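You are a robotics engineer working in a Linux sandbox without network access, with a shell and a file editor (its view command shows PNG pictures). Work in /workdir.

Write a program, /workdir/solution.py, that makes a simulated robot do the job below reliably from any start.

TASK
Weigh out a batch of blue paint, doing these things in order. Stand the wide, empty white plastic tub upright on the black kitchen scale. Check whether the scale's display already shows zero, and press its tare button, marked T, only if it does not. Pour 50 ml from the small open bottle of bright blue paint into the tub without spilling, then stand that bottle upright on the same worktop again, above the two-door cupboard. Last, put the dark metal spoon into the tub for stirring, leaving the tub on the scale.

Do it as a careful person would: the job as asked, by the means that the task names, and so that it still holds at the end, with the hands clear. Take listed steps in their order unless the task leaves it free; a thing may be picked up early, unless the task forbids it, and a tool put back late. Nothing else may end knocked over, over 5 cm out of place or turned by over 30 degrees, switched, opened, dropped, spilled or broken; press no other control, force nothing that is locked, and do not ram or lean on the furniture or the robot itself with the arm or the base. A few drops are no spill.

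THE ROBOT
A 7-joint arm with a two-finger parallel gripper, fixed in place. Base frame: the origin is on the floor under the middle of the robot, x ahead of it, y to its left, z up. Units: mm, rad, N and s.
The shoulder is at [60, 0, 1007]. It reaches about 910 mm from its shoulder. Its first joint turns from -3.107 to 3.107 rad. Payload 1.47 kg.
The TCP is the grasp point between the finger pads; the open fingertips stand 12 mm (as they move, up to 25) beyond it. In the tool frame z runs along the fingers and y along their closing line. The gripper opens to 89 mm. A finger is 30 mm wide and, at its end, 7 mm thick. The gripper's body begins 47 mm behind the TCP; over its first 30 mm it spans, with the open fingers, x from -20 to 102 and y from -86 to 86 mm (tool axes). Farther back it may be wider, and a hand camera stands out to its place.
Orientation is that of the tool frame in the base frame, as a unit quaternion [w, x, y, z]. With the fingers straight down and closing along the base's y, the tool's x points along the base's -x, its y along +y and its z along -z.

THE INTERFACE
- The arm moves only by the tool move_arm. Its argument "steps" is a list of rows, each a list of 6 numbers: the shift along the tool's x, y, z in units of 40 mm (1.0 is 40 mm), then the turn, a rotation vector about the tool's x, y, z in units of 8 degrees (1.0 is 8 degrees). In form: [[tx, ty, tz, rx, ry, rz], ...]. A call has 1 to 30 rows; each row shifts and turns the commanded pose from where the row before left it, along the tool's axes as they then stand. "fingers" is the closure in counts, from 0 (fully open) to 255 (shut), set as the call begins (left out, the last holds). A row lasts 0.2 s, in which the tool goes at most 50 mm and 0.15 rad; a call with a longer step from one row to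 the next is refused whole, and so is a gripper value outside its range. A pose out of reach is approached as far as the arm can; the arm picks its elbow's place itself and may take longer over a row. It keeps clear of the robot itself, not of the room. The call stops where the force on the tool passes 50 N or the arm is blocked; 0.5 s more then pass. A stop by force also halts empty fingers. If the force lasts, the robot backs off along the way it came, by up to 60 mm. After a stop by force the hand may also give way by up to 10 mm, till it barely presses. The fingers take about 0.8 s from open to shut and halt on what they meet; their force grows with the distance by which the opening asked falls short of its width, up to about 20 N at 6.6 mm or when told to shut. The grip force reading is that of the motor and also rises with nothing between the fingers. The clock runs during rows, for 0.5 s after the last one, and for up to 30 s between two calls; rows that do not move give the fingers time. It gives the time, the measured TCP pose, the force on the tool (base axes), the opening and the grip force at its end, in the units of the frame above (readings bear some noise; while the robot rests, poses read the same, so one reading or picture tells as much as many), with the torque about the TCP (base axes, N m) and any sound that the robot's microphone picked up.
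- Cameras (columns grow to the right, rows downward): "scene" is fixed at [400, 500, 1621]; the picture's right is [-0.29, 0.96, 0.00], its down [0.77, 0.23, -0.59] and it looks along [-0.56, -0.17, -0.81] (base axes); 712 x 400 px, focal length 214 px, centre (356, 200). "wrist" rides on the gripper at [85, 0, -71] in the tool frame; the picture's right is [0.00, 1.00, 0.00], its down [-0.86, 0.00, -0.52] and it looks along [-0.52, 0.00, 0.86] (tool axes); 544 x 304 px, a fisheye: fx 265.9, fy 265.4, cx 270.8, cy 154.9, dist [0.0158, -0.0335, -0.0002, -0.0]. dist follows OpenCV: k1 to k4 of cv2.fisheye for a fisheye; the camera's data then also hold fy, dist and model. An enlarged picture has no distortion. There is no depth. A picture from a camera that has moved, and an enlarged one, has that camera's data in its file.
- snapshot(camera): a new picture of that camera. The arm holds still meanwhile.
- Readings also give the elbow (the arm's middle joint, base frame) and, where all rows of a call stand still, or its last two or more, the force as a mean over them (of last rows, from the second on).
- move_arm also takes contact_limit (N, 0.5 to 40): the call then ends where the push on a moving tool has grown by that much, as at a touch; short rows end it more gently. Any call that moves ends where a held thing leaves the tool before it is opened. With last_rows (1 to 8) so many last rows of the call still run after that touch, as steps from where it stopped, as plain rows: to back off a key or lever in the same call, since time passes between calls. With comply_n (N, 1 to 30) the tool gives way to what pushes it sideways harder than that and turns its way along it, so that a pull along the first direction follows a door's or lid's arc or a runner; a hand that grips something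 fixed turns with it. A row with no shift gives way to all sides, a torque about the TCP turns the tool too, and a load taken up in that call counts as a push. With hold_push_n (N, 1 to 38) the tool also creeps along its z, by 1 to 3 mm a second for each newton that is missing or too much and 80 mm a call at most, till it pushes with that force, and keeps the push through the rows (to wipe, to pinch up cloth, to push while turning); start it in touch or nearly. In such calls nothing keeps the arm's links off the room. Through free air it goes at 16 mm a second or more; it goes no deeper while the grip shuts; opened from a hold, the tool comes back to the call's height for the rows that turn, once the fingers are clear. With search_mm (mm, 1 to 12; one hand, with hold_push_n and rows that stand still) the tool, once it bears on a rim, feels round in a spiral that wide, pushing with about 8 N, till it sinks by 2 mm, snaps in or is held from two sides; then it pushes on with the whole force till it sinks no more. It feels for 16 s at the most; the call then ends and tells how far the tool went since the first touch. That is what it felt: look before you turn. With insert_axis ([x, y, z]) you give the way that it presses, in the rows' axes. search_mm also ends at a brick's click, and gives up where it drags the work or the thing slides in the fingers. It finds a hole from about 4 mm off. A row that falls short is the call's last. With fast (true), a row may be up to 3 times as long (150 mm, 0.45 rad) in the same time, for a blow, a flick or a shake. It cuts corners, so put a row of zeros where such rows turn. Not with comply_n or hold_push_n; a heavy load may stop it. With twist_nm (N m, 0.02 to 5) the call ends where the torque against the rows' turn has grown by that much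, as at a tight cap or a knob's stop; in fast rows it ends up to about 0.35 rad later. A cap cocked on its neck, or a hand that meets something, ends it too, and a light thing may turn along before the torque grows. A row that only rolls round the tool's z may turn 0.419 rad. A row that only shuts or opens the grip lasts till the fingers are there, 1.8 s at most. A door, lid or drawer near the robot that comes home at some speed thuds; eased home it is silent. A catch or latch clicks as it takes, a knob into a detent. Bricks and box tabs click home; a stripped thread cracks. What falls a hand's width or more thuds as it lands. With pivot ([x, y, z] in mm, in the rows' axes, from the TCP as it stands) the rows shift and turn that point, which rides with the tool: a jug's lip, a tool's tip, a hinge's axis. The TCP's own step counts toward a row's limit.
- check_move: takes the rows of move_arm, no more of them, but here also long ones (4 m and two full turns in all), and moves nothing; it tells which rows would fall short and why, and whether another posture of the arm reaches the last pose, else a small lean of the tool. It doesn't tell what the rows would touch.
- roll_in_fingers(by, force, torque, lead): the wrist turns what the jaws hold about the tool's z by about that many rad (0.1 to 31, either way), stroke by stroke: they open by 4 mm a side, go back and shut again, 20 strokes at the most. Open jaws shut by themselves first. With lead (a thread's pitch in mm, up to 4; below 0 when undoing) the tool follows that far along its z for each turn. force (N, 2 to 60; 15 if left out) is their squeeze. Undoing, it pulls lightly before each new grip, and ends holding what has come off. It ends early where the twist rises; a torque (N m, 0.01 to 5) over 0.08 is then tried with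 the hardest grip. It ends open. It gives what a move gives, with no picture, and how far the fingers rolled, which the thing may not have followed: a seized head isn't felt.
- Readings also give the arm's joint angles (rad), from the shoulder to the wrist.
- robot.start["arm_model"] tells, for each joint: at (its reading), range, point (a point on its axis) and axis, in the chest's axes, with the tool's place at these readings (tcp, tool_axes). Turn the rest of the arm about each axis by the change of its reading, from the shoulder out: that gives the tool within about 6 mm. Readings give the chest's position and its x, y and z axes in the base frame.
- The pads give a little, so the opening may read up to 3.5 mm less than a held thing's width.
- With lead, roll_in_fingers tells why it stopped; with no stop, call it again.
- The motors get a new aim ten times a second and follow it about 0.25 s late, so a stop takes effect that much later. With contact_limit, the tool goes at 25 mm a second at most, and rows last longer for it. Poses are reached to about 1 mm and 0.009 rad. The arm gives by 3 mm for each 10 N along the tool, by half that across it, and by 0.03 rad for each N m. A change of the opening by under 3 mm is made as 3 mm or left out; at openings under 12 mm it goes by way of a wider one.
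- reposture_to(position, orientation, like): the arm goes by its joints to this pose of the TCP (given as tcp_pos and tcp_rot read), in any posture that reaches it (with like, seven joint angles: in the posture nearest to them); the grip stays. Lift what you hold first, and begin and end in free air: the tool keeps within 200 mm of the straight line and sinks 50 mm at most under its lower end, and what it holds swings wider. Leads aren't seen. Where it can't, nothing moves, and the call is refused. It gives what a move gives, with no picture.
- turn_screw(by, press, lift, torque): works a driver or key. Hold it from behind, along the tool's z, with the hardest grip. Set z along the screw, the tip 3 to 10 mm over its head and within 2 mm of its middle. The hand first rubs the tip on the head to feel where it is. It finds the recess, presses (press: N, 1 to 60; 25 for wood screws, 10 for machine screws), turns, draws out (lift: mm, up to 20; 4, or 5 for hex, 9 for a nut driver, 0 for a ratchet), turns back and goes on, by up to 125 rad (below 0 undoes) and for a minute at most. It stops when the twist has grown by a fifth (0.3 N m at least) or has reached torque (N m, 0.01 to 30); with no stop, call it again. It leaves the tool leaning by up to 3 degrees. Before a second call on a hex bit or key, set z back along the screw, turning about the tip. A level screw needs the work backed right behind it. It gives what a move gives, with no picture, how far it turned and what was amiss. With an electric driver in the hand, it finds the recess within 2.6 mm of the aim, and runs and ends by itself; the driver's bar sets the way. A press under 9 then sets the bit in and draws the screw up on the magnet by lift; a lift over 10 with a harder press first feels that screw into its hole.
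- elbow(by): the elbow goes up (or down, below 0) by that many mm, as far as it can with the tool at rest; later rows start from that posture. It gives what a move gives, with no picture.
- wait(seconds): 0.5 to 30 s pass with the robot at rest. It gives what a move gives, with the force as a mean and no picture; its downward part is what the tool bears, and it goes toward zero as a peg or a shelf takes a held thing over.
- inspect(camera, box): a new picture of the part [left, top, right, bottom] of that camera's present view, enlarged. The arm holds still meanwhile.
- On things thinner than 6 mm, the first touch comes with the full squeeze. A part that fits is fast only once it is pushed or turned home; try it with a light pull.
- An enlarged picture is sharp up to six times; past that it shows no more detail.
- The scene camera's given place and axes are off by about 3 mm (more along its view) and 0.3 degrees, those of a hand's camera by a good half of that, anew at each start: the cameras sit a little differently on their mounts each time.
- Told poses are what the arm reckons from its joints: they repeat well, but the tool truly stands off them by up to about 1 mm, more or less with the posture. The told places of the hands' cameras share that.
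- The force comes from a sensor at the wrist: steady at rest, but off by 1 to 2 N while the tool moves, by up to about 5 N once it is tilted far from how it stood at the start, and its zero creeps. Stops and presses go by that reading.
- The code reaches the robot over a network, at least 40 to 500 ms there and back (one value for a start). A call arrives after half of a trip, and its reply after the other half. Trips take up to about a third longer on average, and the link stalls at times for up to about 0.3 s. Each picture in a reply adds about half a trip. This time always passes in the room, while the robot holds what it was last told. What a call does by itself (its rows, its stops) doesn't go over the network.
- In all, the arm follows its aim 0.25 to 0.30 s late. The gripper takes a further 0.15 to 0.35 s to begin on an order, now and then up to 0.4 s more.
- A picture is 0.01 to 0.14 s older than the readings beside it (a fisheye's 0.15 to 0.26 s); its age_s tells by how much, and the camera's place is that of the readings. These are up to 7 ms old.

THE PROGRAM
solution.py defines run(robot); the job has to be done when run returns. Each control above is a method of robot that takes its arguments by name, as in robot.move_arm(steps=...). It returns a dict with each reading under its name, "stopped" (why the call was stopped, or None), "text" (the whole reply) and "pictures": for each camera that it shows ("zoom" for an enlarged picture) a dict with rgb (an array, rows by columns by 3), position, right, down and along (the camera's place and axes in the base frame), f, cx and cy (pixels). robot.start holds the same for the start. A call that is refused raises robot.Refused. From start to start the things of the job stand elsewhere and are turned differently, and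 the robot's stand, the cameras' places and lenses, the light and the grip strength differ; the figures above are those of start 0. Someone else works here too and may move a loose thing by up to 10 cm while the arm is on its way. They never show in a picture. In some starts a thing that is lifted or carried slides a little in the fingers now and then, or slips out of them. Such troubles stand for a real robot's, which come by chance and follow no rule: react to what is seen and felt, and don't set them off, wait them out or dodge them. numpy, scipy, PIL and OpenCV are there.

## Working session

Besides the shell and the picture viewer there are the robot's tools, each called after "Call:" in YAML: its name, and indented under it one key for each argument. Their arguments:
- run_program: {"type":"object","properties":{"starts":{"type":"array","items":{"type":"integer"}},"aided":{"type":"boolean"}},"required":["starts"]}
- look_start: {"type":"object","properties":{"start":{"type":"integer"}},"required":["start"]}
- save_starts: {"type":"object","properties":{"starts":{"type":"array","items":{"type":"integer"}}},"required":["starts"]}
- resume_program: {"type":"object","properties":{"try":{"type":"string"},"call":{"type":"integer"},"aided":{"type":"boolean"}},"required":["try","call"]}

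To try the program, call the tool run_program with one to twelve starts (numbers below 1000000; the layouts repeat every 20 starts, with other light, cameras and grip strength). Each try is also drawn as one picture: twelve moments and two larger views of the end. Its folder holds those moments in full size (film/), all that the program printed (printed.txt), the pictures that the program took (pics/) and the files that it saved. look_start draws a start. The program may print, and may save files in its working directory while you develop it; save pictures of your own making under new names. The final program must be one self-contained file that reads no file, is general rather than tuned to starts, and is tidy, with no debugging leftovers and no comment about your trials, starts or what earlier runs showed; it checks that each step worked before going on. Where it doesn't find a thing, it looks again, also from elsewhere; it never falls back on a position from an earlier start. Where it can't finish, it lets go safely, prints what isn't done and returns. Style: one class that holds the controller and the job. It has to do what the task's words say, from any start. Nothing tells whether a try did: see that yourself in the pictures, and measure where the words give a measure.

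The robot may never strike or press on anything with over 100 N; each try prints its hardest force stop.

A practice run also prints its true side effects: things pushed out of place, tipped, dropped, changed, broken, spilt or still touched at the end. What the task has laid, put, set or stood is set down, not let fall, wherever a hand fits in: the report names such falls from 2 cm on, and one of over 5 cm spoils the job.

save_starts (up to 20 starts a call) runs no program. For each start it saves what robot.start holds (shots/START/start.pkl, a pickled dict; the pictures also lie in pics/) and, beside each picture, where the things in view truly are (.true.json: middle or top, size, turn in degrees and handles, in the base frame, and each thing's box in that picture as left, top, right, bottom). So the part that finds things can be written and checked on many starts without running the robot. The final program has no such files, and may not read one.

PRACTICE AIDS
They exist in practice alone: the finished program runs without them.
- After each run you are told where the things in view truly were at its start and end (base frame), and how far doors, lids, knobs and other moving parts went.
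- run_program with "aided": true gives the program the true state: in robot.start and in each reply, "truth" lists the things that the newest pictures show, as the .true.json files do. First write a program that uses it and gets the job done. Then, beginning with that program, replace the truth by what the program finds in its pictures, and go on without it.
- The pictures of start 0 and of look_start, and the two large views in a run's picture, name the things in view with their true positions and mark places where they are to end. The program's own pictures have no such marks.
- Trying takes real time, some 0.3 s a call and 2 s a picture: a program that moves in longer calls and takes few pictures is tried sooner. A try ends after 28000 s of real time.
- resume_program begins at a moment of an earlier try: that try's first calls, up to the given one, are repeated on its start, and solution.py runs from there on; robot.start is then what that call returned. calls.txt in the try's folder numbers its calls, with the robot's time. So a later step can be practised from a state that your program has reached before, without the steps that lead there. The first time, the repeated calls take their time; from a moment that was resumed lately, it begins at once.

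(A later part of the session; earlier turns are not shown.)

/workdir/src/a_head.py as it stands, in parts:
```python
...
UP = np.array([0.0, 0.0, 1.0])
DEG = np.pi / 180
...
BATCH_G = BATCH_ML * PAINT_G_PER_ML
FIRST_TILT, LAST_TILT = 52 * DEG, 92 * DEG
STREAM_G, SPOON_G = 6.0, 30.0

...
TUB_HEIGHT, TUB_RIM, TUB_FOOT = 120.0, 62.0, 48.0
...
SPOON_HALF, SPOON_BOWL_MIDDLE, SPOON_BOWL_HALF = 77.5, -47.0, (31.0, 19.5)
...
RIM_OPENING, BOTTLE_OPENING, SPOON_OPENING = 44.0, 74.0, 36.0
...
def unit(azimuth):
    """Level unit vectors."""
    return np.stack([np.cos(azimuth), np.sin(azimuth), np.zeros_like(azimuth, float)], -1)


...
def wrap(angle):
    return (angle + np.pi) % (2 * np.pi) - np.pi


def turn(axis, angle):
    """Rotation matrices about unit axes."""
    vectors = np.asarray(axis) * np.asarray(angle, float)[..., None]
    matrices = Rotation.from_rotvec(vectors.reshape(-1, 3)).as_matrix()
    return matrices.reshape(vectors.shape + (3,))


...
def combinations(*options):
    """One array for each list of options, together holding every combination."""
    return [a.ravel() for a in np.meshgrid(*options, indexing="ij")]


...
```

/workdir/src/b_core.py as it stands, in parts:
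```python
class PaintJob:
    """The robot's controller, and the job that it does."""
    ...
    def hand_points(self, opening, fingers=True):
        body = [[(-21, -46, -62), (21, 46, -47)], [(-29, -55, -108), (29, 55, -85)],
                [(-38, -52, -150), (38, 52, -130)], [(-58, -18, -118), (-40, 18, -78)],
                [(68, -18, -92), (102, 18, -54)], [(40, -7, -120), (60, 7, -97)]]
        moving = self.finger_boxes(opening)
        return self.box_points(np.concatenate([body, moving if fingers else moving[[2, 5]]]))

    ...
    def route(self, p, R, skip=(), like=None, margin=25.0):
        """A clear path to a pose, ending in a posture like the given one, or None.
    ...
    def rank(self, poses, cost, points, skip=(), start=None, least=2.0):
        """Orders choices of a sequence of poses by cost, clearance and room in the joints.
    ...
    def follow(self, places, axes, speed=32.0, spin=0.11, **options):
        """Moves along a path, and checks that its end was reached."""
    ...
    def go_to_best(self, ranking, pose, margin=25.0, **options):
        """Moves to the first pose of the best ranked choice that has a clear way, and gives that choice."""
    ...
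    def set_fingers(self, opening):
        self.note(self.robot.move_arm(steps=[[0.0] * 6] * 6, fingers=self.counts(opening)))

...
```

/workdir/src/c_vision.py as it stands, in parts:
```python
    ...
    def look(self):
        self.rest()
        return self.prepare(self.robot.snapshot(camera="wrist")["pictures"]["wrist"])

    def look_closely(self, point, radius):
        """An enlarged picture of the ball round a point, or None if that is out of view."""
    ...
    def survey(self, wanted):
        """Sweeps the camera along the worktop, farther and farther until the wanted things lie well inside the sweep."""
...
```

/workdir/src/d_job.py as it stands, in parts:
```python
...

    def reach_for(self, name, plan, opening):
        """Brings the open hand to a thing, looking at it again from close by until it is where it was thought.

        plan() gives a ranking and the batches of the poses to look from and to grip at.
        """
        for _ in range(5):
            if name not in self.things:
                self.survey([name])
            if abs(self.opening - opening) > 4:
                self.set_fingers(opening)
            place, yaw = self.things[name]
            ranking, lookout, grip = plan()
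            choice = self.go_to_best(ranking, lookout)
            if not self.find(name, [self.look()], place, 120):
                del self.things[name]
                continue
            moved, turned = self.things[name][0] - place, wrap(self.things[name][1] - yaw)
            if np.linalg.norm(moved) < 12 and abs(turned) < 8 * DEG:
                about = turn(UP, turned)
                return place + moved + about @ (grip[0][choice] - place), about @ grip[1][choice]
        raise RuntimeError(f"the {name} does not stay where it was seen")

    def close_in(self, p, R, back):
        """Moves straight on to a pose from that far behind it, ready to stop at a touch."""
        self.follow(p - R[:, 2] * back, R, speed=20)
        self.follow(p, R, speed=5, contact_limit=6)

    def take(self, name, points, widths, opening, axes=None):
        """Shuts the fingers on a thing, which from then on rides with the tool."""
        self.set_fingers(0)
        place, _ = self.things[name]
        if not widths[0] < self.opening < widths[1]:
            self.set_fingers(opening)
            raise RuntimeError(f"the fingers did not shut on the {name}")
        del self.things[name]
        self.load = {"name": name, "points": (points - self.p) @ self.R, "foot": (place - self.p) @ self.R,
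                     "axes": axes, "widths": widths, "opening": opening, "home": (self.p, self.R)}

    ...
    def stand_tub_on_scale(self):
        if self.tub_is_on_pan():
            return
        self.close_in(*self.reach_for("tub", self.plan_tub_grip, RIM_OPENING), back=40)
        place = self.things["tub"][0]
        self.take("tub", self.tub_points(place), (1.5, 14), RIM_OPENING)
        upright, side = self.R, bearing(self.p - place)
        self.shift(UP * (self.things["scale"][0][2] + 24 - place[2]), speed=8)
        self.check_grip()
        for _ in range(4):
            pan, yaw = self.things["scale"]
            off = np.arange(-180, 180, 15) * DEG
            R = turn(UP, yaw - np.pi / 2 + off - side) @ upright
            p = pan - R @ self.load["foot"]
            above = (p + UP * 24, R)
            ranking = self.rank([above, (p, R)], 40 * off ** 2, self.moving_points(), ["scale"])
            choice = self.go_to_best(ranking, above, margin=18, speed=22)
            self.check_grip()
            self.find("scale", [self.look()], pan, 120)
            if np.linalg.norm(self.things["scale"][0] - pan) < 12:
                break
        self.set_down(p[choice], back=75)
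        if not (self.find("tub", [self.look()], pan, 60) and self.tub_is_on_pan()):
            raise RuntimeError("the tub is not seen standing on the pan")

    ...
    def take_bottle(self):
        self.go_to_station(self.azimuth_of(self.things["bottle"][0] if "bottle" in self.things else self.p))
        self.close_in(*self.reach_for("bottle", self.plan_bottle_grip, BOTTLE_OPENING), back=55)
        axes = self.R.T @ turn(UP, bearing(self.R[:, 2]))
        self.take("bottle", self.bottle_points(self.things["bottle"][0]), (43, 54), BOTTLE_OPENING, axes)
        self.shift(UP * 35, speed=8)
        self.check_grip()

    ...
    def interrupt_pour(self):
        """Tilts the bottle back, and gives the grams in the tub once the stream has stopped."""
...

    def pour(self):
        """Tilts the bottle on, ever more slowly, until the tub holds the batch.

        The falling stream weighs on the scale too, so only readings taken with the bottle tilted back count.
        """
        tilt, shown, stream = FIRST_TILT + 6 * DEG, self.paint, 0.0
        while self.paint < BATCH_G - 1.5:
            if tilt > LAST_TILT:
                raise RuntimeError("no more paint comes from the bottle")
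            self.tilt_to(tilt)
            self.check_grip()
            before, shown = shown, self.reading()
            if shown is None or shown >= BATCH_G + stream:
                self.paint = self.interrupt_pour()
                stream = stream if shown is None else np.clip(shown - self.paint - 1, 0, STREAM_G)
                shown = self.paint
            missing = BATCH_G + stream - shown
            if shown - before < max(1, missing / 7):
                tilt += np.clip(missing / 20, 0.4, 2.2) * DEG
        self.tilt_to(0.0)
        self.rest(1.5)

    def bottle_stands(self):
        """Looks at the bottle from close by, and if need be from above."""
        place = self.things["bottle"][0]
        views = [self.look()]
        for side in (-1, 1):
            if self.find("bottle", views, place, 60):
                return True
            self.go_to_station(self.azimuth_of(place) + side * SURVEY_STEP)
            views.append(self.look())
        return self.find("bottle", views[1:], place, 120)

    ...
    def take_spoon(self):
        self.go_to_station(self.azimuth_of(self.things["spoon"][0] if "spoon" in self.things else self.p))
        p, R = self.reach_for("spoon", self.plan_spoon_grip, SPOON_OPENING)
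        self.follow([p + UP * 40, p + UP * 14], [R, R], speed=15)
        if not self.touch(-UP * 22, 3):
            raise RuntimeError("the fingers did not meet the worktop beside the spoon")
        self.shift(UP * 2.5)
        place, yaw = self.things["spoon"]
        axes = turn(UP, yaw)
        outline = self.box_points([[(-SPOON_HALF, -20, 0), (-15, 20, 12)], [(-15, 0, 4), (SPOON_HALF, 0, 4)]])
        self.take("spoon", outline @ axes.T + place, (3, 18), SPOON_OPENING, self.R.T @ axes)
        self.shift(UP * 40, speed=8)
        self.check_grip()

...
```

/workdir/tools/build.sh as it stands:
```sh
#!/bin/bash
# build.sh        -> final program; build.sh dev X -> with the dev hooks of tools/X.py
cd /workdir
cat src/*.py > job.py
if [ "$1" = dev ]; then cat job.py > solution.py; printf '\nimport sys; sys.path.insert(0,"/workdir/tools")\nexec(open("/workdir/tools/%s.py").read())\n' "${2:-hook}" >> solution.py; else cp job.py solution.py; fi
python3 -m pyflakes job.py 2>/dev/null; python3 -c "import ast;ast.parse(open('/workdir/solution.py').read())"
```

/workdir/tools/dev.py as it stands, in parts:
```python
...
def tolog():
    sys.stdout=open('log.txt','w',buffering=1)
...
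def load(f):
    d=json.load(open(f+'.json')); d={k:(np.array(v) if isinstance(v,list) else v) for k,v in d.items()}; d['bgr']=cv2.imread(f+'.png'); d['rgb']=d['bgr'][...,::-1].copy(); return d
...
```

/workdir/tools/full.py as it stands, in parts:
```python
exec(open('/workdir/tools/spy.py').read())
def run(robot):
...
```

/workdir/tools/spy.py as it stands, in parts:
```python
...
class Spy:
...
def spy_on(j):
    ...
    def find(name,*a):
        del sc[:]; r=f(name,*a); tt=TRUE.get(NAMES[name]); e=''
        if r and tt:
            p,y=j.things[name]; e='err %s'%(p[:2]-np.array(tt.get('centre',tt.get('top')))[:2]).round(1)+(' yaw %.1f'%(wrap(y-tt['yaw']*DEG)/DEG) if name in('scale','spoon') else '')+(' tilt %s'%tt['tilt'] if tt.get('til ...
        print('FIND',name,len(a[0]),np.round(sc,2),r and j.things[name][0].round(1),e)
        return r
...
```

```bash
cd /workdir && ls runs | tail -12; for s in 21 26 27 35; do d=$(ls -d runs/017_*start$s*); echo "## $d"; awk '/== pour /{p=1} /== put_back/{p=0} p' $d/log.txt | grep "READ\|== " | sed 's/READ #[0-9]* //' | cut -c1-40 | tr '\n' ';' ; echo; done; cat /tmp/t8.py
```

```text
012_start0
012_start24
013_start32
014_start0
015_start0
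016_start0
017_start21
017_start23
017_start26
017_start27
017_start32
017_start35
## runs/017_start21
== pour  call 145 t 256.6 10:06:35;t258.5 tilt 58.0 -> 0;t260.1 tilt 60.2 -> 0;t261.8 tilt 62.4 -> 0;t263.4 tilt 64.6 -> 0;t265.0 tilt 66.8 -> 0;t266.6 tilt 69.0 -> 0;t268.2 tilt 71.2 -> 6;t269.9 tilt 73.4 -> 16;t271.5 tilt 73.4 -> 23;t273.1 tilt 73.4 -> 27;t274.7 tilt 74.8 -> 32;t276.3 tilt 74.8 -> 37;t277.9 tilt 74.8 -> 38;t279.6 tilt 75.7 -> 40;t281.2 tilt 76.4 -> 43;t282.9 tilt 76.4 -> 46;t284.5 tilt 76.4 -> 47;t286.2 tilt 76.8 -> 47;t287.8 tilt 77.2 -> 50;t289.5 tilt 77.2 -> 53;t291.1 tilt 77.2 -> 55;t292.7 tilt 77.2 -> 56;== interrupt_pour  call 189 t 292.7 10:1;t297.5 tilt 62.2 -> 48;t299.6 tilt 62.2 -> 48;== -> interrupt_pour 48;t302.3 tilt 77.9 -> 48;t303.9 tilt 78.5 -> 49;t305.5 tilt 79.1 -> 52;t307.2 tilt 79.1 -> 55;t308.9 tilt 79.1 -> 56;t310.5 tilt 79.1 -> 57;t312.1 tilt 79.1 -> 58;t313.7 tilt 79.1 -> 58;t315.3 tilt 79.5 -> 59;t316.9 tilt 79.5 -> 67;== interrupt_pour  call 214 t 316.9 10:1;t321.6 tilt 64.5 -> 60;t323.8 tilt 64.5 -> 60;== -> interrupt_pour 60;
## runs/017_start26
== pour  call 143 t 215.0 10:06:42;t216.6 tilt 58.0 -> 0;t217.9 tilt 60.2 -> 0;t219.2 tilt 62.4 -> 0;t220.6 tilt 64.6 -> 0;t221.9 tilt 66.8 -> 0;t223.2 tilt 69.0 -> 0;t224.5 tilt 71.2 -> 3;t225.8 tilt 73.4 -> 8;t227.1 tilt 75.6 -> 16;t228.4 tilt 75.6 -> 25;t229.8 tilt 75.6 -> 30;t231.1 tilt 75.6 -> 33;t232.4 tilt 76.7 -> 35;t233.8 tilt 77.7 -> 39;t235.1 tilt 77.7 -> 43;t236.5 tilt 77.7 -> 46;t237.8 tilt 77.7 -> 48;t239.1 tilt 77.7 -> 50;t240.5 tilt 77.7 -> 52;t241.8 tilt 77.7 -> 53;t243.1 tilt 77.7 -> 54;t244.5 tilt 77.7 -> 55;t245.8 tilt 77.7 -> 55;t247.2 tilt 78.1 -> 56;== interrupt_pour  call 191 t 247.2 10:1;t251.4 tilt 63.1 -> 49;t253.3 tilt 63.1 -> 49;== -> interrupt_pour 49;t255.6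 tilt 78.7 -> 49;t257.0 tilt 79.3 -> 50;t258.3 tilt 79.9 -> 59;t259.7 tilt 79.9 -> 61;t261.0 tilt 79.9 -> 62;== interrupt_pour  call 206 t 261.0 10:1;t265.4 tilt 64.9 -> 55;t267.2 tilt 64.9 -> 55;== -> interrupt_pour 55;
## runs/017_start27
== pour  call 99 t 182.9 10:05:21;t184.8 tilt 58.0 -> 0;t186.6 tilt 60.2 -> 0;t188.3 tilt 62.4 -> 0;t190.0 tilt 64.6 -> 0;t191.7 tilt 66.8 -> 0;t193.4 tilt 69.0 -> 0;t195.2 tilt 71.2 -> 6;t196.8 tilt 73.4 -> 17;t198.6 tilt 73.4 -> 25;t200.2 tilt 73.4 -> 28;t201.9 tilt 74.8 -> 31;t203.8 tilt 76.0 -> 37;t205.5 tilt 76.0 -> 43;t207.2 tilt 76.0 -> 45;t208.9 tilt 76.0 -> 45;t210.6 tilt 76.5 -> 46;t212.2 tilt 76.9 -> 47;t213.9 tilt 77.3 -> 48;t215.6 tilt 77.7 -> 49;t217.4 tilt 77.7 -> 50;t219.1 tilt 77.7 -> 52;t220.8 tilt 77.7 -> 52;t222.5 tilt 78.1 -> 54;t224.2 tilt 78.1 -> 56;== interrupt_pour  call 147 t 224.2 10:0;t229.1 tilt 63.1 -> 48;t231.3 tilt 63.1 -> 48;== -> interrupt_pour 48;t234.1 tilt 78.8 -> 49;t235.8 tilt 79.4 -> 50;t237.5 tilt 79.9 -> 52;t239.2 tilt 79.9 -> 54;t241.2 tilt 79.9 -> 55;t242.9 tilt 79.9 -> 56;t244.6 tilt 79.9 -> 58;t246.3 tilt 79.9 -> 59;t248.0 tilt 79.9 -> 59;t249.7 tilt 80.3 -> 60;t251.4 tilt 80.3 -> 61;t253.2 tilt 80.3 -> 61;t254.9 tilt 80.7 -> 70;== interrupt_pour  call 178 t 254.9 10:1;t259.7 tilt 65.7 -> 63;t262.0 tilt 65.7 -> 63;== -> interrupt_pour 63;
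## runs/017_start35
== pour  call 95 t 164.3 10:05:26;t165.9 tilt 58.0 -> 0;t167.4 tilt 60.2 -> 0;t168.9 tilt 62.4 -> 0;t170.4 tilt 64.6 -> 0;t171.8 tilt 66.8 -> 0;t173.4 tilt 69.0 -> 0;t175.0 tilt 71.2 -> 5;t176.5 tilt 73.4 -> 11;t178.0 tilt 75.6 -> 19;t179.5 tilt 75.6 -> 26;t180.9 tilt 75.6 -> 31;t182.4 tilt 75.6 -> 34;t183.9 tilt 76.7 -> 37;t185.3 tilt 76.7 -> 40;t186.8 tilt 76.7 -> 43;t188.3 tilt 76.7 -> 45;t189.8 tilt 76.7 -> 46;t191.4 tilt 77.1 -> 48;t192.8 tilt 77.1 -> 49;t194.3 tilt 77.1 -> 50;t195.8 tilt 77.1 -> 52;t197.2 tilt 77.1 -> 52;t198.7 tilt 77.5 -> 53;t200.3 tilt 77.5 -> 54;t201.9 tilt 77.5 -> 55;t203.3 tilt 77.5 -> 56;== interrupt_pour  call 147 t 203.3 10:1;t207.8 tilt 62.5 -> 49;t209.8 tilt 62.5 -> 49;== -> interrupt_pour 49;t212.3 tilt 78.1 -> 49;t213.8 tilt 78.7 -> 57;t215.2 tilt 78.7 -> 58;t216.7 tilt 78.7 -> 60;t218.2 tilt 78.7 -> 61;t219.8 tilt 78.7 -> 62;== interrupt_pour  call 164 t 219.8 10:1;t224.4 tilt 63.7 -> 54;t226.4 tilt 63.7 -> 54;== -> interrupt_pour 54;
from plan_off import *
rng=np.random.default_rng(0)
class Sim(PaintJob):
    def __init__(s,onset,off,k,blind=False): s.m=0;s.t=0;s.tilt=FIRST_TILT;s.paint=0;s.onset=onset;s.off=off;s.k=k;s.hist=[0]*10;s.blind=blind;s.n=0;s.log=[]
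    def adv(s,dt,to=None):
        for a in np.linspace(s.tilt,s.tilt if to is None else to,int(dt*10)+1)[1:]:
            E=max(5.6*(a/DEG-s.onset)-s.m,0); r=s.k*7.3*(E/39)**2.6; s.m+=r*.1; s.hist.append(s.m+(s.off if r>.5 else 0)); s.t+=.1
        if to is not None: s.tilt=to
    def tilt_to(s,t,spin=.07): s.adv(max(.2,abs(t-s.tilt)/spin*.2),t); s.adv(.9)
    def rest(s,x=.5): s.adv(x+.6)
    def check_grip(s): pass
    def reading(s):
        s.adv(.3); s.n+=1; r=None if s.blind and s.tilt>68*DEG else round(s.hist[-9]); s.log.append('%.0f:%s'%(s.tilt/DEG,r)); return r
for blind in (0,1):
 for on in (55,67,76):
  for off in (0,7):
    for k in (.5,1,4):
        s=Sim(on,off,k,blind); s.pour(); print(blind,on,off,k,'-> %.1f t %.0f n %d'%(s.m,s.t,s.n),' '.join(s.log) if (on,off,k,blind)==(67,7,1,0) else '')
for n in [n for n in range(20,40) if n!=28]:
    j=setup(n); j.things['tub']=(j.things['scale'][0],0.); out=[]
    for op in (44,0):
      for aside in (0,80):
        j.opening=op; station(j,j.azimuth_of(j.things['tub'][0]))
        def best(rk,pose):
            i=rk[0][1]; p,R=pose[0][i],pose[1][i]; rim=j.rings(j.things["tub"][0], np.eye(3), [(TUB_RIM, TUB_HEIGHT)])
            out.append('h%4.0f p%2.0f rim%.2f'%(wrap(bearing(R[:,2])-j.things['scale'][1]-np.pi/2)/DEG,np.arcsin(-R[2,2])/DEG,np.mean(j.view_margins(rim,p[None],R[None],op)>8)))
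        j.go_to_best=best; j.face_display(aside)
    print(n,' | '.join(out))
```

```bash
cd /workdir && d=runs/017_start21; ls $d | head -30; awk '/== take_spoon/{p=1} p' $d/log.txt | head -40 | cut -c1-220; echo; cat $d/*.txt 2>/dev/null | grep -i "fall\|drop\|side" | head
```

```text
bring_bottle_to_tub_137.pkl
calls.txt
film
film.png
log.txt
pics
printed.txt
put_back_221.pkl
solution.py
stand_spoon_in_tub_284.pkl
stand_tub_on_scale_274.pkl
stand_tub_on_scale_318.pkl
stand_tub_on_scale_39.pkl
stand_tub_on_scale_395.pkl
stand_tub_on_scale_425.pkl
stand_tub_on_scale_455.pkl
stand_tub_on_scale_485.pkl
stand_tub_on_scale_515.pkl
take_bottle_126.pkl
take_spoon_239.pkl
take_spoon_274.pkl
take_spoon_325.pkl
take_spoon_395.pkl
take_spoon_425.pkl
take_spoon_455.pkl
take_spoon_485.pkl
take_spoon_515.pkl
== take_spoon  call 239 t 369.2 10:14:02
  #240 t372.8 11  [156.2, 367.0, 1228.6] op 73.6 F [0.1, 0.4, 0.4] T [-0.06, 0.02, -0.01] q [ 1.4 -0.8 -0.   2.3 -0.1  0.9  0.1]  
  #241 t375.1 RP  [434.0, 67.0, 1230.0] op 73.6 F [0.5, -0.1, 0.2] T [0.04, 0.07, 0.0] q [ 0.2 -0.8 -0.   2.3  0.   0.9 -0. ]  
  #242 t377.7 6 {'fingers': 152} [433.9, 67.4, 1229.9] op 35.6 F [0.2, 0.1, 0.4] T [0.0, 0.06, -0.03] q [ 0.2 -0.8 -0.   2.3  0.   0.9 -0. ]  
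TROUBLE RuntimeError('there is no clear way for the arm') ['add_spoon', 'w', 'take_spoon', 'reach_for', 'go_to_best']
== withdraw  call 242 t 377.7 10:14:08
  #244 t380.0 RP  [433.9, 67.4, 1229.9] op 35.6 F [0.0, 0.0, 0.3] T [0.02, 0.02, -0.02] q [ 0.2 -0.8 -0.   2.3  0.   0.9 -0. ]  
== survey (['tub', 'scale'],) call 244 t 380.0 10:14:10
  #245 t381.0 RP  [433.9, 67.4, 1229.9] op 35.6 F [0.4, 0.3, 0.3] T [-0.01, 0.07, -0.05] q [ 0.2 -0.8 -0.   2.3  0.   0.9 -0. ]  
  #248 t383.7 RP  [440.2, 0.8, 1229.8] op 35.6 F [0.0, 0.0, 0.6] T [0.03, 0.05, -0.01] q [ 0.  -0.8 -0.   2.3  0.   0.9 -0. ]  
  #251 t386.4 RP  [434.9, -64.8, 1230.2] op 35.6 F [0.2, -0.1, 0.3] T [0.04, 0.04, -0.02] q [-0.2 -0.8 -0.   2.3  0.   0.9  0. ]  
  #254 t389.6 RP  [416.7, 131.9, 1229.9] op 35.6 F [0.0, -0.5, 0.3] T [0.08, 0.03, 0.03] q [ 0.3 -0.8  0.   2.3  0.   0.9 -0. ]  
  #257 t392.4 RP  [388.5, 191.0, 1230.1] op 35.6 F [0.2, -1.0, 0.2] T [0.12, 0.01, 0.07] q [ 0.5 -0.8  0.   2.3  0.   0.9 -0. ]  
  #260 t395.1 RP  [349.7, 245.9, 1229.5] op 35.6 F [0.4, -0.5, 0.6] T [0.04, 0.08, 0.06] q [ 0.7 -0.8  0.   2.3  0.   0.9 -0. ]  
  #263 t397.8 RP  [303.2, 291.8, 1229.8] op 35.6 F [0.3, -0.4, 0.5] T [0.03, 0.07, 0.03] q [ 0.9 -0.8  0.   2.3  0.   0.9 -0. ]  
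  #266 t400.5 RP  [249.0, 329.3, 1230.2] op 35.6 F [0.4, -0.1, 0.1] T [0.03, 0.04, 0.03] q [ 1.  -0.8  0.   2.3  0.   0.9 -0. ]  
  #269 t403.2 RP  [187.4, 357.6, 1230.2] op 35.6 F [0.5, 0.0, 0.5] T [-0.02, 0.08, 0.05] q [ 1.2 -0.8  0.   2.3  0.   0.9 -0. ]  
  #272 t405.9 RP  [124.2, 374.3, 1230.2] op 35.6 F [0.2, -0.2, 0.6] T [-0.01, 0.04, 0.03] q [ 1.4 -0.8  0.   2.3  0.   0.9 -0. ]  
FIND tub 10 [0.3 0.6] [292.4 623.1 888. ] err [2.4 5.1]
FIND scale 10 [0.87] [290.2 616.9 888. ] err [3.2 1.9] yaw -1.0
== stand_tub_on_scale  call 274 t 407.1 10:14:50
== take_spoon  call 274 t 407.1 10:14:50
  #275 t416.1 RP  [433.9, 67.2, 1230.1] op 35.6 F [0.4, 0.1, 0.5] T [0.0, 0.1, -0.03] q [ 0.2 -0.8 -0.   2.3  0.   0.9  0. ]  
  #277 t421.4 21  [656.8, 72.9, 983.9] op 35.6 F [0.3, -0.2, 0.1] T [0.06, 0.05, 0.0] q [-0.2  0.5  0.3  1.4  0.1  1.3  1.6]  
FIND spoon 1 [0.79] [646.  107.3 870. ] err [-1.  -0.7] yaw 0.0 tilt 4
  #280 t426.7 9  [652.1, 58.4, 907.0] op 35.6 F [0.3, -0.6, 0.3] T [0.11, 0.04, -0.01] q [-0.2  0.5  0.3  1.6  0.1  1.1  1.5]  
  #281 t429.2 14 {'contact_limit': 3} [652.6, 58.4, 897.3] op 35.6 F [0.0, 0.1, 1.1] T [0.01, 0.02, 0.0] q [-0.2  0.5  0.3  1.6  0.1  1.1  1.5] STOP stopped in row 9: the force on the tool changed by as much as was asked
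  #282 t430.4 2  [652.3, 58.2, 899.5] op 35.6 F [0.6, -0.2, -0.1] T [0.06, 0.09, 0.01] q [-0.2  0.5  0.3  1.6  0.1  1.1  1.5]  
  #283 t433.0 6 {'fingers': 255} [652.4, 58.1, 900.1] op 12.8 F [0.3, -0.4, 0.4] T [0.07, 0.04, 0.0] q [-0.2  0.5  0.3  1.6  0.1  1.1  1.5]  
  #284 t435.6 9  [651.7, 58.0, 939.4] op 12.8 F [0.3, -0.3, 0.2] T [0.02, 0.04, 0.0] q [-0.2  0.5  0.3  1.5  0.1  1.2  1.5]  
== stand_spoon_in_tub  call 284 t 435.6 10:15:18
  #286 t442.9 30  [512.3, 456.1, 1133.2] op 12.8 F [-0.1, 0.0, -0.2] T [0.04, -0.02, -0.02] q [ 0.3  0.3  0.6  1.5 -0.5  1.   0.6]  
  #287 t444.6 16  [435.6, 535.1, 1146.9] op 0.0 F [0.3, 0.0, 0.2] T [0.03, 0.06, 0.03] q [ 0.3  0.2  0.8  1.6 -0.3  0.7  0.3] STOP stopped in row 6: the held thing left the tool; the commanded pose is now the measured on
TROUBLE RuntimeError('the arm was stopped: stopped in row 6: the held thing left the tool; the commanded pose is now the measured one') ['add_spoon', 'w', 'stand_spoon_in_tub', 'go_to_best', 'follow']
== withdraw  call 287 t 444.6 10:15:29
  #289 t448.4 6 {'fingers': 152} [435.4, 535.4, 1146.6] op 36.0 F [0.6, 0.2, 0.4] T [-0.03, 0.1, 0.01] q [ 0.3  0.2  0.8  1.6 -0.3  0.7  0.3]  
  #290 t451.7 12  [278.3, 310.8, 1229.8] op 36.0 F [0.5, -0.2, -0.1] T [0.05, 0.05, 0.04] q [ 0.5 -0.9  0.3  2.3  0.4  1.  -0.3]  
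  #291 t453.2 RP  [278.1, 311.3, 1230.1] op 36.0 F [0.6, -0.2, 0.1] T [0.04, 0.09, 0.06] q [ 0.9 -0.8  0.   2.3  0.   0.9 -0. ]  
== survey (['tub', 'scale'],) call 291 t 453.2 10:15:37
  #292 t454.2 RP  [278.0, 311.3, 1230.1] op 36.0 F [0.3, -0.2, 0.1] T [0.04, 0.05, 0.02] q [ 0.9 -0.8  0.   2.3  0.   0.9 -0. ]  
```

```bash
cd /workdir && for s in 26 35; do d=runs/017_start$s; awk '/== take_spoon/{p=1} p' $d/log.txt | head -30 | cut -c1-200; done; ls runs/012_start24; tail -30 runs/012_start24/log.txt | cut -c1-200
```

```text
== take_spoon  call 236 t 311.6 10:15:32
  #237 t314.9 11  [74.4, 379.7, 1229.7] op 73.9 F [0.7, 0.0, 0.4] T [-0.04, 0.07, 0.09] q [ 1.7 -0.8 -0.1  2.3 -0.2  0.9  0.2]  
  #238 t317.3 RP  [413.3, 139.8, 1229.9] op 73.9 F [0.4, 0.3, 0.4] T [-0.06, 0.08, -0.01] q [ 0.4 -0.8  0.   2.3  0.   0.9 -0. ]  
  #239 t319.7 6 {'fingers': 152} [413.2, 140.0, 1230.0] op 35.8 F [0.4, 0.3, 0.3] T [-0.06, 0.08, -0.01] q [ 0.4 -0.8  0.   2.3  0.   0.9 -0. ]  
  #241 t323.7 15  [572.1, 177.3, 983.4] op 35.8 F [0.3, 0.1, 0.7] T [-0.03, 0.01, 0.01] q [0.1 0.4 0.2 1.5 0.1 1.4 0.7]  
FIND spoon 1 [0.74] [541.5 192.  870. ] err [0.5 1. ] yaw -1.0 tilt 4
  #244 t328.6 9  [586.4, 171.6, 907.2] op 35.8 F [0.3, -0.2, 0.8] T [0.02, 0.02, 0.0] q [0.1 0.5 0.2 1.6 0.1 1.3 0.7]  
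  #245 t331.0 14 {'contact_limit': 3} [586.8, 171.7, 897.3] op 35.8 F [-0.1, 0.0, 1.3] T [-0.02, -0.02, 0.01] q [0.1 0.5 0.2 1.6 0.1 1.2 0.7] STOP stopped in row 9: the force on the tool changed by as
  #246 t332.0 2  [586.6, 171.8, 899.3] op 35.8 F [0.2, 0.2, 0.7] T [-0.04, 0.01, 0.01] q [0.1 0.5 0.2 1.6 0.1 1.2 0.7]  
  #247 t334.7 6 {'fingers': 255} [586.6, 171.8, 899.2] op 13.1 F [0.4, 0.0, 0.6] T [-0.02, 0.03, 0.01] q [0.1 0.5 0.2 1.6 0.1 1.2 0.7]  
  #248 t337.1 9  [586.0, 171.6, 940.2] op 13.1 F [0.2, -0.2, 0.0] T [0.01, -0.01, 0.0] q [0.1 0.4 0.2 1.5 0.1 1.3 0.7]  
== stand_spoon_in_tub  call 248 t 337.1 10:16:00
  #250 t344.3 30  [269.1, 534.7, 1149.9] op 13.1 F [0.4, 0.1, -0.1] T [-0.03, 0.05, 0.0] q [ 0.8  0.2  0.8  1.5 -0.8  1.4  1.5]  
  #251 t346.8 9  [184.8, 660.6, 1168.0] op 13.1 F [0.5, 0.0, 0.1] T [-0.02, 0.09, 0.02] q [ 1.3  0.6  0.7  1.  -1.3  1.6  1.6]  
  #252 t352.0 14 {'contact_limit': 3} [181.8, 660.6, 1062.7] op 13.1 F [0.3, 0.2, 0.2] T [-0.04, 0.08, 0.01] q [ 1.2  0.6  0.7  1.3 -1.3  1.5  1.8]  
  #253 t359.0 29 {'contact_limit': 2} [182.8, 660.4, 1013.5] op 13.1 F [0.5, 0.4, 1.4] T [-0.03, 0.09, -0.01] q [ 1.2  0.6  0.7  1.4 -1.4  1.4  1.9] STOP stopped in row 29: the force on the tool chang
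  #254 t361.4 6 {'fingers': 169} [182.8, 660.4, 1013.5] op 29.4 F [0.3, 0.2, 0.7] T [-0.05, 0.1, 0.0] q [ 1.2  0.6  0.7  1.4 -1.4  1.4  1.9]  
  #255 t365.1 15  [150.6, 651.9, 1146.6] op 29.4 F [0.9, 0.3, 0.2] T [-0.04, 0.09, 0.0] q [ 1.3  0.6  0.7  1.1 -1.3  1.6  1.6]  
== weigh  call 255 t 365.1 10:16:42
  #257 t370.6 23  [103.0, 533.5, 1074.3] op 29.4 F [0.5, 0.1, 0.8] T [-0.06, 0.01, 0.04] q [ 0.9 -0.   0.4  1.9  0.5  1.1 -1.3]  
FIND tub 1 [0.53 0.75] [174.2 656.  888. ] err [-0.8 -2. ]
FIND scale 1 [0.89] [174.5 656.7 888. ] err [ 1.5 -2.3] yaw -1.0
READ #260 t371.7 tilt 0.0 -> 85
READ #262 t374.4 tilt 0.0 -> 85
== -> weigh 85
== withdraw  call 262 t 374.4 10:16:58
  #264 t379.0 12  [90.6, 379.1, 1230.6] op 29.4 F [0.3, -0.1, 0.6] T [-0.04, 0.03, 0.05] q [ 0.7 -0.9  0.4  2.3  0.7  1.1 -0.5]  
  #265 t380.6 RP  [90.5, 378.5, 1229.6] op 29.4 F [0.3, -0.4, 0.5] T [0.0, 0.02, 0.05] q [ 1.5 -0.8  0.   2.3  0.   0.9 -0. ]  
Done: 55 g of paint, about 50 ml, and the spoon are in the tub.
END t 380.6 10:17:04
== take_spoon  call 189 t 269.5 10:16:00
  #190 t272.9 11  [92.8, 378.6, 1230.4] op 74.0 F [0.4, -0.1, 0.2] T [0.0, 0.14, -0.02] q [ 1.6 -0.8 -0.1  2.3 -0.1  0.9  0.1]  
  #191 t275.3 RP  [415.4, 134.6, 1230.2] op 74.0 F [0.6, -0.3, -0.6] T [0.07, 0.07, 0.04] q [ 0.4 -0.8 -0.   2.3  0.   0.9 -0. ]  
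  #192 t277.9 6 {'fingers': 152} [415.3, 135.1, 1230.1] op 36.0 F [0.8, 0.0, -0.7] T [0.03, 0.09, 0.03] q [ 0.4 -0.8  0.   2.3  0.   0.9 -0. ]  
  #194 t284.6 29  [453.0, 130.7, 982.9] op 36.0 F [0.1, -0.2, 0.5] T [0.04, 0.06, 0.01] q [-0.4 -0.4  0.6  2.4  0.4  1.   2.3]  
FIND spoon 1 [0.83] [472.9 160.  870. ] err [-0.1  2. ] yaw 0.0 tilt 4
  #197 t289.6 9  [441.1, 121.6, 906.9] op 36.0 F [-0.1, -0.2, 0.1] T [0.05, 0.01, -0.01] q [-0.3 -0.3  0.6  2.5  0.4  0.7  2.2]  
  #198 t292.1 14 {'contact_limit': 3} [441.0, 121.6, 896.9] op 36.0 F [0.3, 0.0, 0.5] T [0.0, 0.08, 0.0] q [-0.3 -0.3  0.6  2.6  0.4  0.7  2.2] STOP stopped in row 9: the force on the tool changed by 
  #199 t293.2 2  [440.9, 121.5, 899.4] op 36.0 F [0.2, -0.4, -0.4] T [0.08, 0.05, 0.0] q [-0.3 -0.3  0.6  2.5  0.4  0.7  2.2]  
  #200 t295.7 6 {'fingers': 255} [440.9, 121.5, 899.4] op 13.2 F [0.2, -0.3, -0.4] T [0.07, 0.05, 0.0] q [-0.3 -0.3  0.6  2.5  0.4  0.7  2.2]  
  #201 t298.2 9  [440.8, 122.0, 939.3] op 13.2 F [0.3, -0.2, -0.6] T [0.03, 0.09, 0.0] q [-0.3 -0.4  0.6  2.5  0.4  0.9  2.2]  
== stand_spoon_in_tub  call 201 t 298.2 10:16:35
  #203 t306.3 30  [317.3, 469.9, 1143.2] op 13.2 F [0.0, -0.3, -0.6] T [0.03, -0.04, 0.06] q [ 0.6  0.4  1.1  1.3 -1.   1.9  1.9]  
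  #204 t309.2 11  [210.5, 634.7, 1166.4] op 13.2 F [0.4, -0.2, -1.2] T [0.05, 0.0, 0.04] q [ 1.   0.6  1.   1.2 -1.4  1.7  1.6]  
  #205 t315.1 14 {'contact_limit': 3} [208.7, 635.9, 1063.7] op 13.2 F [0.8, -0.2, -0.4] T [0.03, 0.12, 0.05] q [ 0.9  0.6  1.   1.5 -1.5  1.5  1.8]  
  #206 t321.7 29 {'contact_limit': 2} [207.5, 636.0, 1013.5] op 13.2 F [0.7, 0.0, -0.5] T [0.01, 0.09, 0.03] q [ 0.9  0.6  1.   1.5 -1.5  1.5  1.9] STOP stopped in row 29: the force on the tool change
  #207 t324.0 6 {'fingers': 169} [207.6, 636.1, 1013.6] op 29.6 F [0.7, 0.0, -0.2] T [0.01, 0.11, 0.03] q [ 0.9  0.6  1.   1.5 -1.5  1.5  1.9]  
  #208 t327.7 15  [175.4, 628.2, 1147.2] op 29.6 F [0.9, -0.5, -0.4] T [0.05, 0.1, 0.09] q [ 1.   0.5  1.   1.3 -1.4  1.7  1.7]  
== weigh  call 208 t 327.7 10:17:26
  #210 t332.4 18  [105.8, 500.5, 1114.1] op 29.6 F [0.6, -0.2, -0.3] T [0.06, 0.13, -0.02] q [ 1.3 -0.3  0.1  2.1  0.3  0.9 -0.6]  
FIND tub 1 [0.58 0.72] [195.7 631.6 888. ] err [ 2.7 -1.4]
FIND scale 1 [0.89] [197.7 636.1 888. ] err [ 3.7 -1.9] yaw -1.0
READ #213 t333.6 tilt 0.0 -> 84
READ #215 t336.6 tilt 0.0 -> 84
== -> weigh 84
== withdraw  call 215 t 336.6 10:17:40
  #217 t340.7 9  [95.6, 378.0, 1228.6] op 29.6 F [0.3, -0.1, 0.1] T [0.01, 0.13, -0.04] q [ 1.2 -0.8  0.2  2.3  0.3  0.9 -0.2]  
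  #218 t341.9 RP  [94.8, 378.6, 1230.3] op 29.6 F [1.2, -0.3, -0.5] T [0.08, 0.2, 0.03] q [ 1.4 -0.8  0.   2.3  0.   0.9 -0. ]  
Done: 54 g of paint, about 49 ml, and the spoon are in the tub.
END t 341.9 10:17:45
calls.txt
faces.pkl
film
film.png
log.txt
pics
printed.txt
solution.py
  #260 t299.5 8 {'contact_limit': 4} [690.5, 65.1, 950.5] op 48.5 q [-0.1  0.3  0.3  1.9  2.1  0.   0.9]  
  #261 t302.2 15 {'contact_limit': 3} [690.2, 64.9, 938.5] op 48.5 q [-0.   0.3  0.2  1.9  2.2  0.1  0.8] STOP stopped in row 10: the force on the tool changed by as much as was asked; the commanded p
  #262 t304.4 6 {'fingers': 43} [690.2, 64.8, 938.5] op 73.5 q [-0.   0.3  0.2  1.9  2.2  0.1  0.8]  
  #263 t307.0 10  [619.0, 45.4, 989.8] op 73.5 q [-0.1 -0.   0.3  2.2  1.9  0.1  1.2]  
FIND bottle 1 0.68 [691.2  65.2 870. ] err [ 2.2 -0.8] lvl 66.7
  #266 t315.1 30  [450.4, 32.0, 1214.5] op 73.5 q [ 0.1 -0.7  0.1  2.2 -0.1  1.   0.3]  
  #267 t316.5 4  [438.7, 30.7, 1230.4] op 73.5 q [ 0.2 -0.8 -0.1  2.3 -0.1  0.9  0.1]  
== take_spoon () call 268 t 317.7
  #269 t320.1 6 {'fingers': 152} [436.4, -54.8, 1230.1] op 35.5 q [-0.1 -0.8 -0.   2.3 -0.   0.9  0. ]  
  #271 t324.4 17  [560.5, -103.2, 982.9] op 35.5 q [-0.4  0.2  0.2  1.7  0.1  1.4  0.9]  
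FIND spoon 1 0.81 [548.  -70.7 870. ] err [ 0.  -0.7] yaw 0.0 tilt 4 
  #274 t328.9 9  [566.5, -116.3, 907.0] op 35.5 q [-0.4  0.3  0.2  1.8  0.1  1.2  0.8]  
  #275 t331.3 14 {'contact_limit': 3} [566.5, -116.3, 897.2] op 36.0 q [-0.4  0.3  0.2  1.8  0.1  1.1  0.8] STOP stopped in row 9: the force on the tool changed by as much as was asked; the commanded 
  #276 t332.3 2  [566.5, -116.2, 899.2] op 35.5 q [-0.4  0.3  0.2  1.8  0.1  1.1  0.8]  
  #277 t334.8 6 {'fingers': 255} [566.5, -116.2, 899.1] op 13.2 q [-0.4  0.3  0.2  1.8  0.1  1.1  0.8]  
  #278 t337.2 9  [566.3, -116.2, 939.5] op 13.2 q [-0.4  0.3  0.2  1.7  0.1  1.2  0.9]  
== stand_spoon_in_tub () call 280 t 338.3
  #282 t345.6 30  [474.2, 290.2, 1162.6] op 13.2 q [ 0.1 -0.3  0.6  2.  -0.5  1.   1.1]  
  #283 t347.0 6  [420.8, 351.0, 1167.0] op 0.0 q [ 0.2 -0.4  0.7  2.1 -0.6  0.8  1.2] STOP stopped in row 5: the held thing left the tool; the commanded pose is now the measured one thud
Traceback (most recent call last):
  File "<string>", line 22, in run
  File "<string>", line 32, in w
  File "solution.py", line 1150, in stand_spoon_in_tub
    choice = self.go_to_best(ranking, above, speed=22, spin=0.09)
  File "solution.py", line 398, in go_to_best
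    self.follow(*way, **options)
    ~~~~~~~~~~~^^^^^^^^^^^^^^^^^
  File "solution.py", line 380, in follow
    raise RuntimeError("the arm was stopped: " + str(reply["stopped"]))
RuntimeError: the arm was stopped: stopped in row 5: the held thing left the tool; the commanded pose is now the measured one
```

```bash
cd /workdir && python3 - <<'E'
import re
s=open('src/d_job.py').read()
a=s.index('    def pour(self):'); b=s.index('    def bottle_stands(self):')
s=s[:a]+'''    def pour(self):
        """Tilts the bottle on, ever more slowly, until the tub holds the batch.

        While paint runs the display may show too much, so only readings with the bottle
        tilted back count, and a leap of the display in a slow top-up is not taken for paint.
        """
        tilt = FIRST_TILT + 6 * DEG
        while self.paint < BATCH_G - 1.5:
            poured = shown = self.paint
            leap = 2.5 if self.paint > BATCH_G - 2 * STREAM_G else BATCH_G
            while poured < BATCH_G - 1:
                if tilt > LAST_TILT:
                    raise RuntimeError("no more paint comes from the bottle")
                self.tilt_to(tilt)
                self.check_grip()
                before, shown = shown, self.reading()
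                if shown is None:
                    tilt += np.clip((BATCH_G - poured) / 40, 0.3, 1.2) * DEG
                    break
                poured = np.clip(poured + np.clip(shown - before, 0, leap), shown - STREAM_G, shown)
                if shown - before < max(1, (BATCH_G - poured) / 7):
                    tilt += np.clip((BATCH_G - poured) / 20, 0.4, 2.2) * DEG
            self.paint = self.interrupt_pour()
        self.tilt_to(0.0)
        self.rest(1.5)

'''+s[b:]
open('src/d_job.py','w').write(s)
s=open('src/a_head.py').read()
s=s.replace('STREAM_G, SPOON_G = 6.0, 30.0','STREAM_G, SPOON_G = 8.0, 30.0')
open('src/a_head.py','w').write(s)
E
tools/build.sh; cat > /tmp/t8b.py <<'E'
from plan_off import *
rng=np.random.default_rng(0)
class Sim(PaintJob):
    def __init__(s,onset,off,k,blind=False): s.m=0;s.t=0;s.tilt=FIRST_TILT;s.paint=0;s.onset=onset;s.off=off;s.k=k;s.hist=[0]*10;s.blind=blind;s.n=0;s.log=[];s.on=False;s.rate=rng.choice([.003,.02,.2])
    def adv(s,dt,to=None):
        for a in np.linspace(s.tilt,s.tilt if to is None else to,int(dt*10)+1)[1:]:
            E=max(5.6*(a/DEG-s.onset)-s.m,0); r=s.k*7.3*(E/39)**2.6; s.m+=r*.1
            s.on=(r>.2) and (s.on or rng.random()<s.rate)
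            s.hist.append(s.m+(s.off if s.on else 0)); s.t+=.1
        if to is not None: s.tilt=to
    def tilt_to(s,t,spin=.07): s.adv(max(.2,abs(t-s.tilt)/spin*.2),t); s.adv(.9)
    def rest(s,x=.5): s.adv(x+.6)
    def check_grip(s): pass
    def reading(s):
        s.adv(.3); s.n+=1; r=None if s.blind and s.tilt>68*DEG else round(s.hist[-9]); s.log.append('%.0f:%s'%(s.tilt/DEG,r)); return r
for blind in (0,1):
 for on in (55,67,76):
  for k in (.5,1,4):
    o=[]
    for i in range(8):
        s=Sim(on,7.5,k,blind); s.pour(); o.append(s.m)
    print(blind,on,k,np.round(o,1),'t %.0f n %d'%(s.t,s.n))
E
./py /tmp/t8b.py
```

```text
0 55 0.5 [54.4 55.7 55.4 53.6 54.2 55.7 55.  55. ] t 48 n 25
0 55 1 [53.5 53.9 55.2 55.2 53.9 55.7 54.3 55.2] t 41 n 23
0 55 4 [54.2 55.8 54.  54.9 53.5 55.6 54.8 54. ] t 67 n 36
0 67 0.5 [55.9 54.1 53.7 55.4 55.4 55.2 55.1 55.2] t 72 n 39
0 67 1 [53.9 55.8 54.4 54.2 53.9 53.9 55.8 53.9] t 83 n 44
0 67 4 [53.5 53.9 54.5 53.9 54.7 55.5 54.5 53.9] t 81 n 43
0 76 0.5 [55.1 55.2 55.1 54.4 53.7 54.1 54.9 53.9] t 73 n 42
0 76 1 [54.9 55.2 55.1 55.8 54.  55.1 55.2 53.9] t 104 n 53
0 76 4 [54.5 55.6 55.2 54.3 54.  54.7 55.2 55.2] t 58 n 34
1 55 0.5 [54.7 53.6 54.4 54.6 54.5 54.4 54.7 54.2] t 62 n 32
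1 55 1 [53.9 53.9 53.9 53.9 54.9 53.6 54.4 55. ] t 67 n 36
1 55 4 [54.9 53.6 54.9 54.6 53.7 54.  55.2 54.9] t 60 n 34
1 67 0.5 [53.6 53.6 53.6 53.6 53.6 53.6 53.6 53.6] t 143 n 53
1 67 1 [55.7 55.7 55.7 55.7 55.7 55.7 55.7 55.7] t 143 n 53
1 67 4 [55.1 55.1 55.1 55.1 55.1 55.1 55.1 55.1] t 134 n 50
1 76 0.5 [54.9 54.9 54.9 54.9 54.9 54.9 54.9 54.9] t 296 n 101
1 76 1 [54.8 54.8 54.8 54.8 54.8 54.8 54.8 54.8] t 280 n 96
1 76 4 [54.1 54.1 54.1 54.1 54.1 54.1 54.1 54.1] t 263 n 91
```

```bash
cd /workdir && python3 - <<'E'
s=open('src/d_job.py').read()
a=s.index('    def reach_for('); b=s.index('    def take(self')
s=s[:a]+'''    def stays_put(self, name):
        """Looks at a thing again, and tells whether it is where it was thought."""
        place, yaw = self.things[name]
        if not self.find(name, [self.look()], place, 120):
            del self.things[name]
            return False
        return np.linalg.norm(self.things[name][0] - place) < 14 and abs(wrap(self.things[name][1] - yaw)) < 8 * DEG

    def reach_for(self, name, plan, opening, halts):
        """Brings the open hand up to a thing, and gives the pose to grip it at.

        It looks again from close by and at halts on the way in, and begins anew where the thing has moved.
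        plan() gives a ranking and the batches of the poses to look from and to grip at.
        """
        for attempt in range(5):
            if name not in self.things:
                self.survey([name])
            if abs(self.opening - opening) > 4:
                self.set_fingers(opening)
            place, yaw = self.things[name]
            ranking, lookout, grip = plan()
            choice = self.go_to_best(ranking, lookout)
            if not self.stays_put(name):
                continue
            seen = self.things[name]
            about = turn(UP, seen[1] - yaw)
            p, R = seen[0] + about @ (grip[0][choice] - place), about @ grip[1][choice]
            for back in halts:
                self.follow(p - R[:, 2] * back, R, speed=12)
                if attempt < 3 and not self.stays_put(name):
                    self.follow(lookout[0][choice], lookout[1][choice], speed=12)
                    break
                self.things[name] = seen
            else:
                return p, R
        raise RuntimeError(f"the {name} does not stay where it was seen")

'''+s[b:]
s=s.replace('''self.close_in(*self.reach_for("tub", self.plan_tub_grip, RIM_OPENING), back=40)''','''self.follow(*self.reach_for("tub", self.plan_tub_grip, RIM_OPENING, [42]), speed=5, contact_limit=5)''')
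s=s.replace('''self.close_in(*self.reach_for("bottle", self.plan_bottle_grip, BOTTLE_OPENING), back=55)''','''self.follow(*self.reach_for("bottle", self.plan_bottle_grip, BOTTLE_OPENING, [58, 28]), speed=5, contact_limit=5)''')
s=s.replace('''self.reach_for("spoon", self.plan_spoon_grip, SPOON_OPENING)
        self.follow([p + UP * 40, p + UP * 14], [R, R], speed=15)''','''self.reach_for("spoon", self.plan_spoon_grip, SPOON_OPENING, [40])
        self.follow(p + UP * 14, R, speed=10)''')
open('src/d_job.py','w').write(s)
E
cat > tools/spoontest.py <<'E'
exec(open('/workdir/tools/spy.py').read())
def run(robot):
    tolog(); j=PaintJob(Spy(robot)); spy_on(j)
    j.survey(["tub", "bottle", "scale", "spoon"])
    j.take_spoon()
    home=(j.p.copy(),j.R.copy()); n=0; shots=[]
    def shot(tag):
        v=j.look_closely(j.p+j.R@np.array([0,0,22.]),45)
        print('SHOT',tag,j.robot.t,j.opening); 
        im=cv2.resize(v['rgb'],(240,240)); cv2.putText(im,'%s %.1f'%(tag,j.opening),(3,14),0,.5,(255,0,0),1); shots.append(im)
        while len(shots)%6: shots.append(None)
        rows=[np.hstack([s if s is not None else np.zeros((240,240,3),np.uint8) for s in shots[i:i+6]]) for i in range(0,len(shots),6)]
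        while shots and shots[-1] is None: shots.pop()
        cv2.imwrite('grip.png',np.vstack(rows)[...,::-1])
    shot('lift')
    handle, slope = combinations(np.arange(0, 360, 15) * DEG, [58 * DEG, 66 * DEG])
    axes = turn(UP, handle) @ turn([0, -1, 0], slope)
    R = axes @ j.load["axes"].T
    tip = j.load["foot"] + j.load["axes"] @ [-SPOON_HALF, 0, 9]
    p = j.things["scale"][0] - unit(handle) * 24 + UP * 5 - R @ tip
    above = (p + UP * (TUB_HEIGHT + 30), R)
    rk = j.rank([above, (p + UP * 60, R), (p, R)], 20 * slope, j.hand_points(SPOON_OPENING, False))
    c=rk[0][1]; way=j.route(above[0][c],R[c],like=rk[0][2])
    try:
        P,A=way; k=np.linspace(0,len(P)-1,5).round().astype(int)
        for a,b in zip(k,k[1:]):
            j.follow(P[a:b+1],A[a:b+1],speed=22,spin=.09); shot('out%d'%b)
        for i in range(2):
            j.follow(P[::-1],A[::-1],speed=22,spin=.09); shot('back')
            j.follow(P,A,speed=22,spin=.09); shot('out')
        j.rest(10); shot('rest')
    except RuntimeError as e: print('TROUBLE',e); shot('lost')
    print('END t',j.robot.t)
E
tools/build.sh dev spoontest
```

```text
(no output)
```

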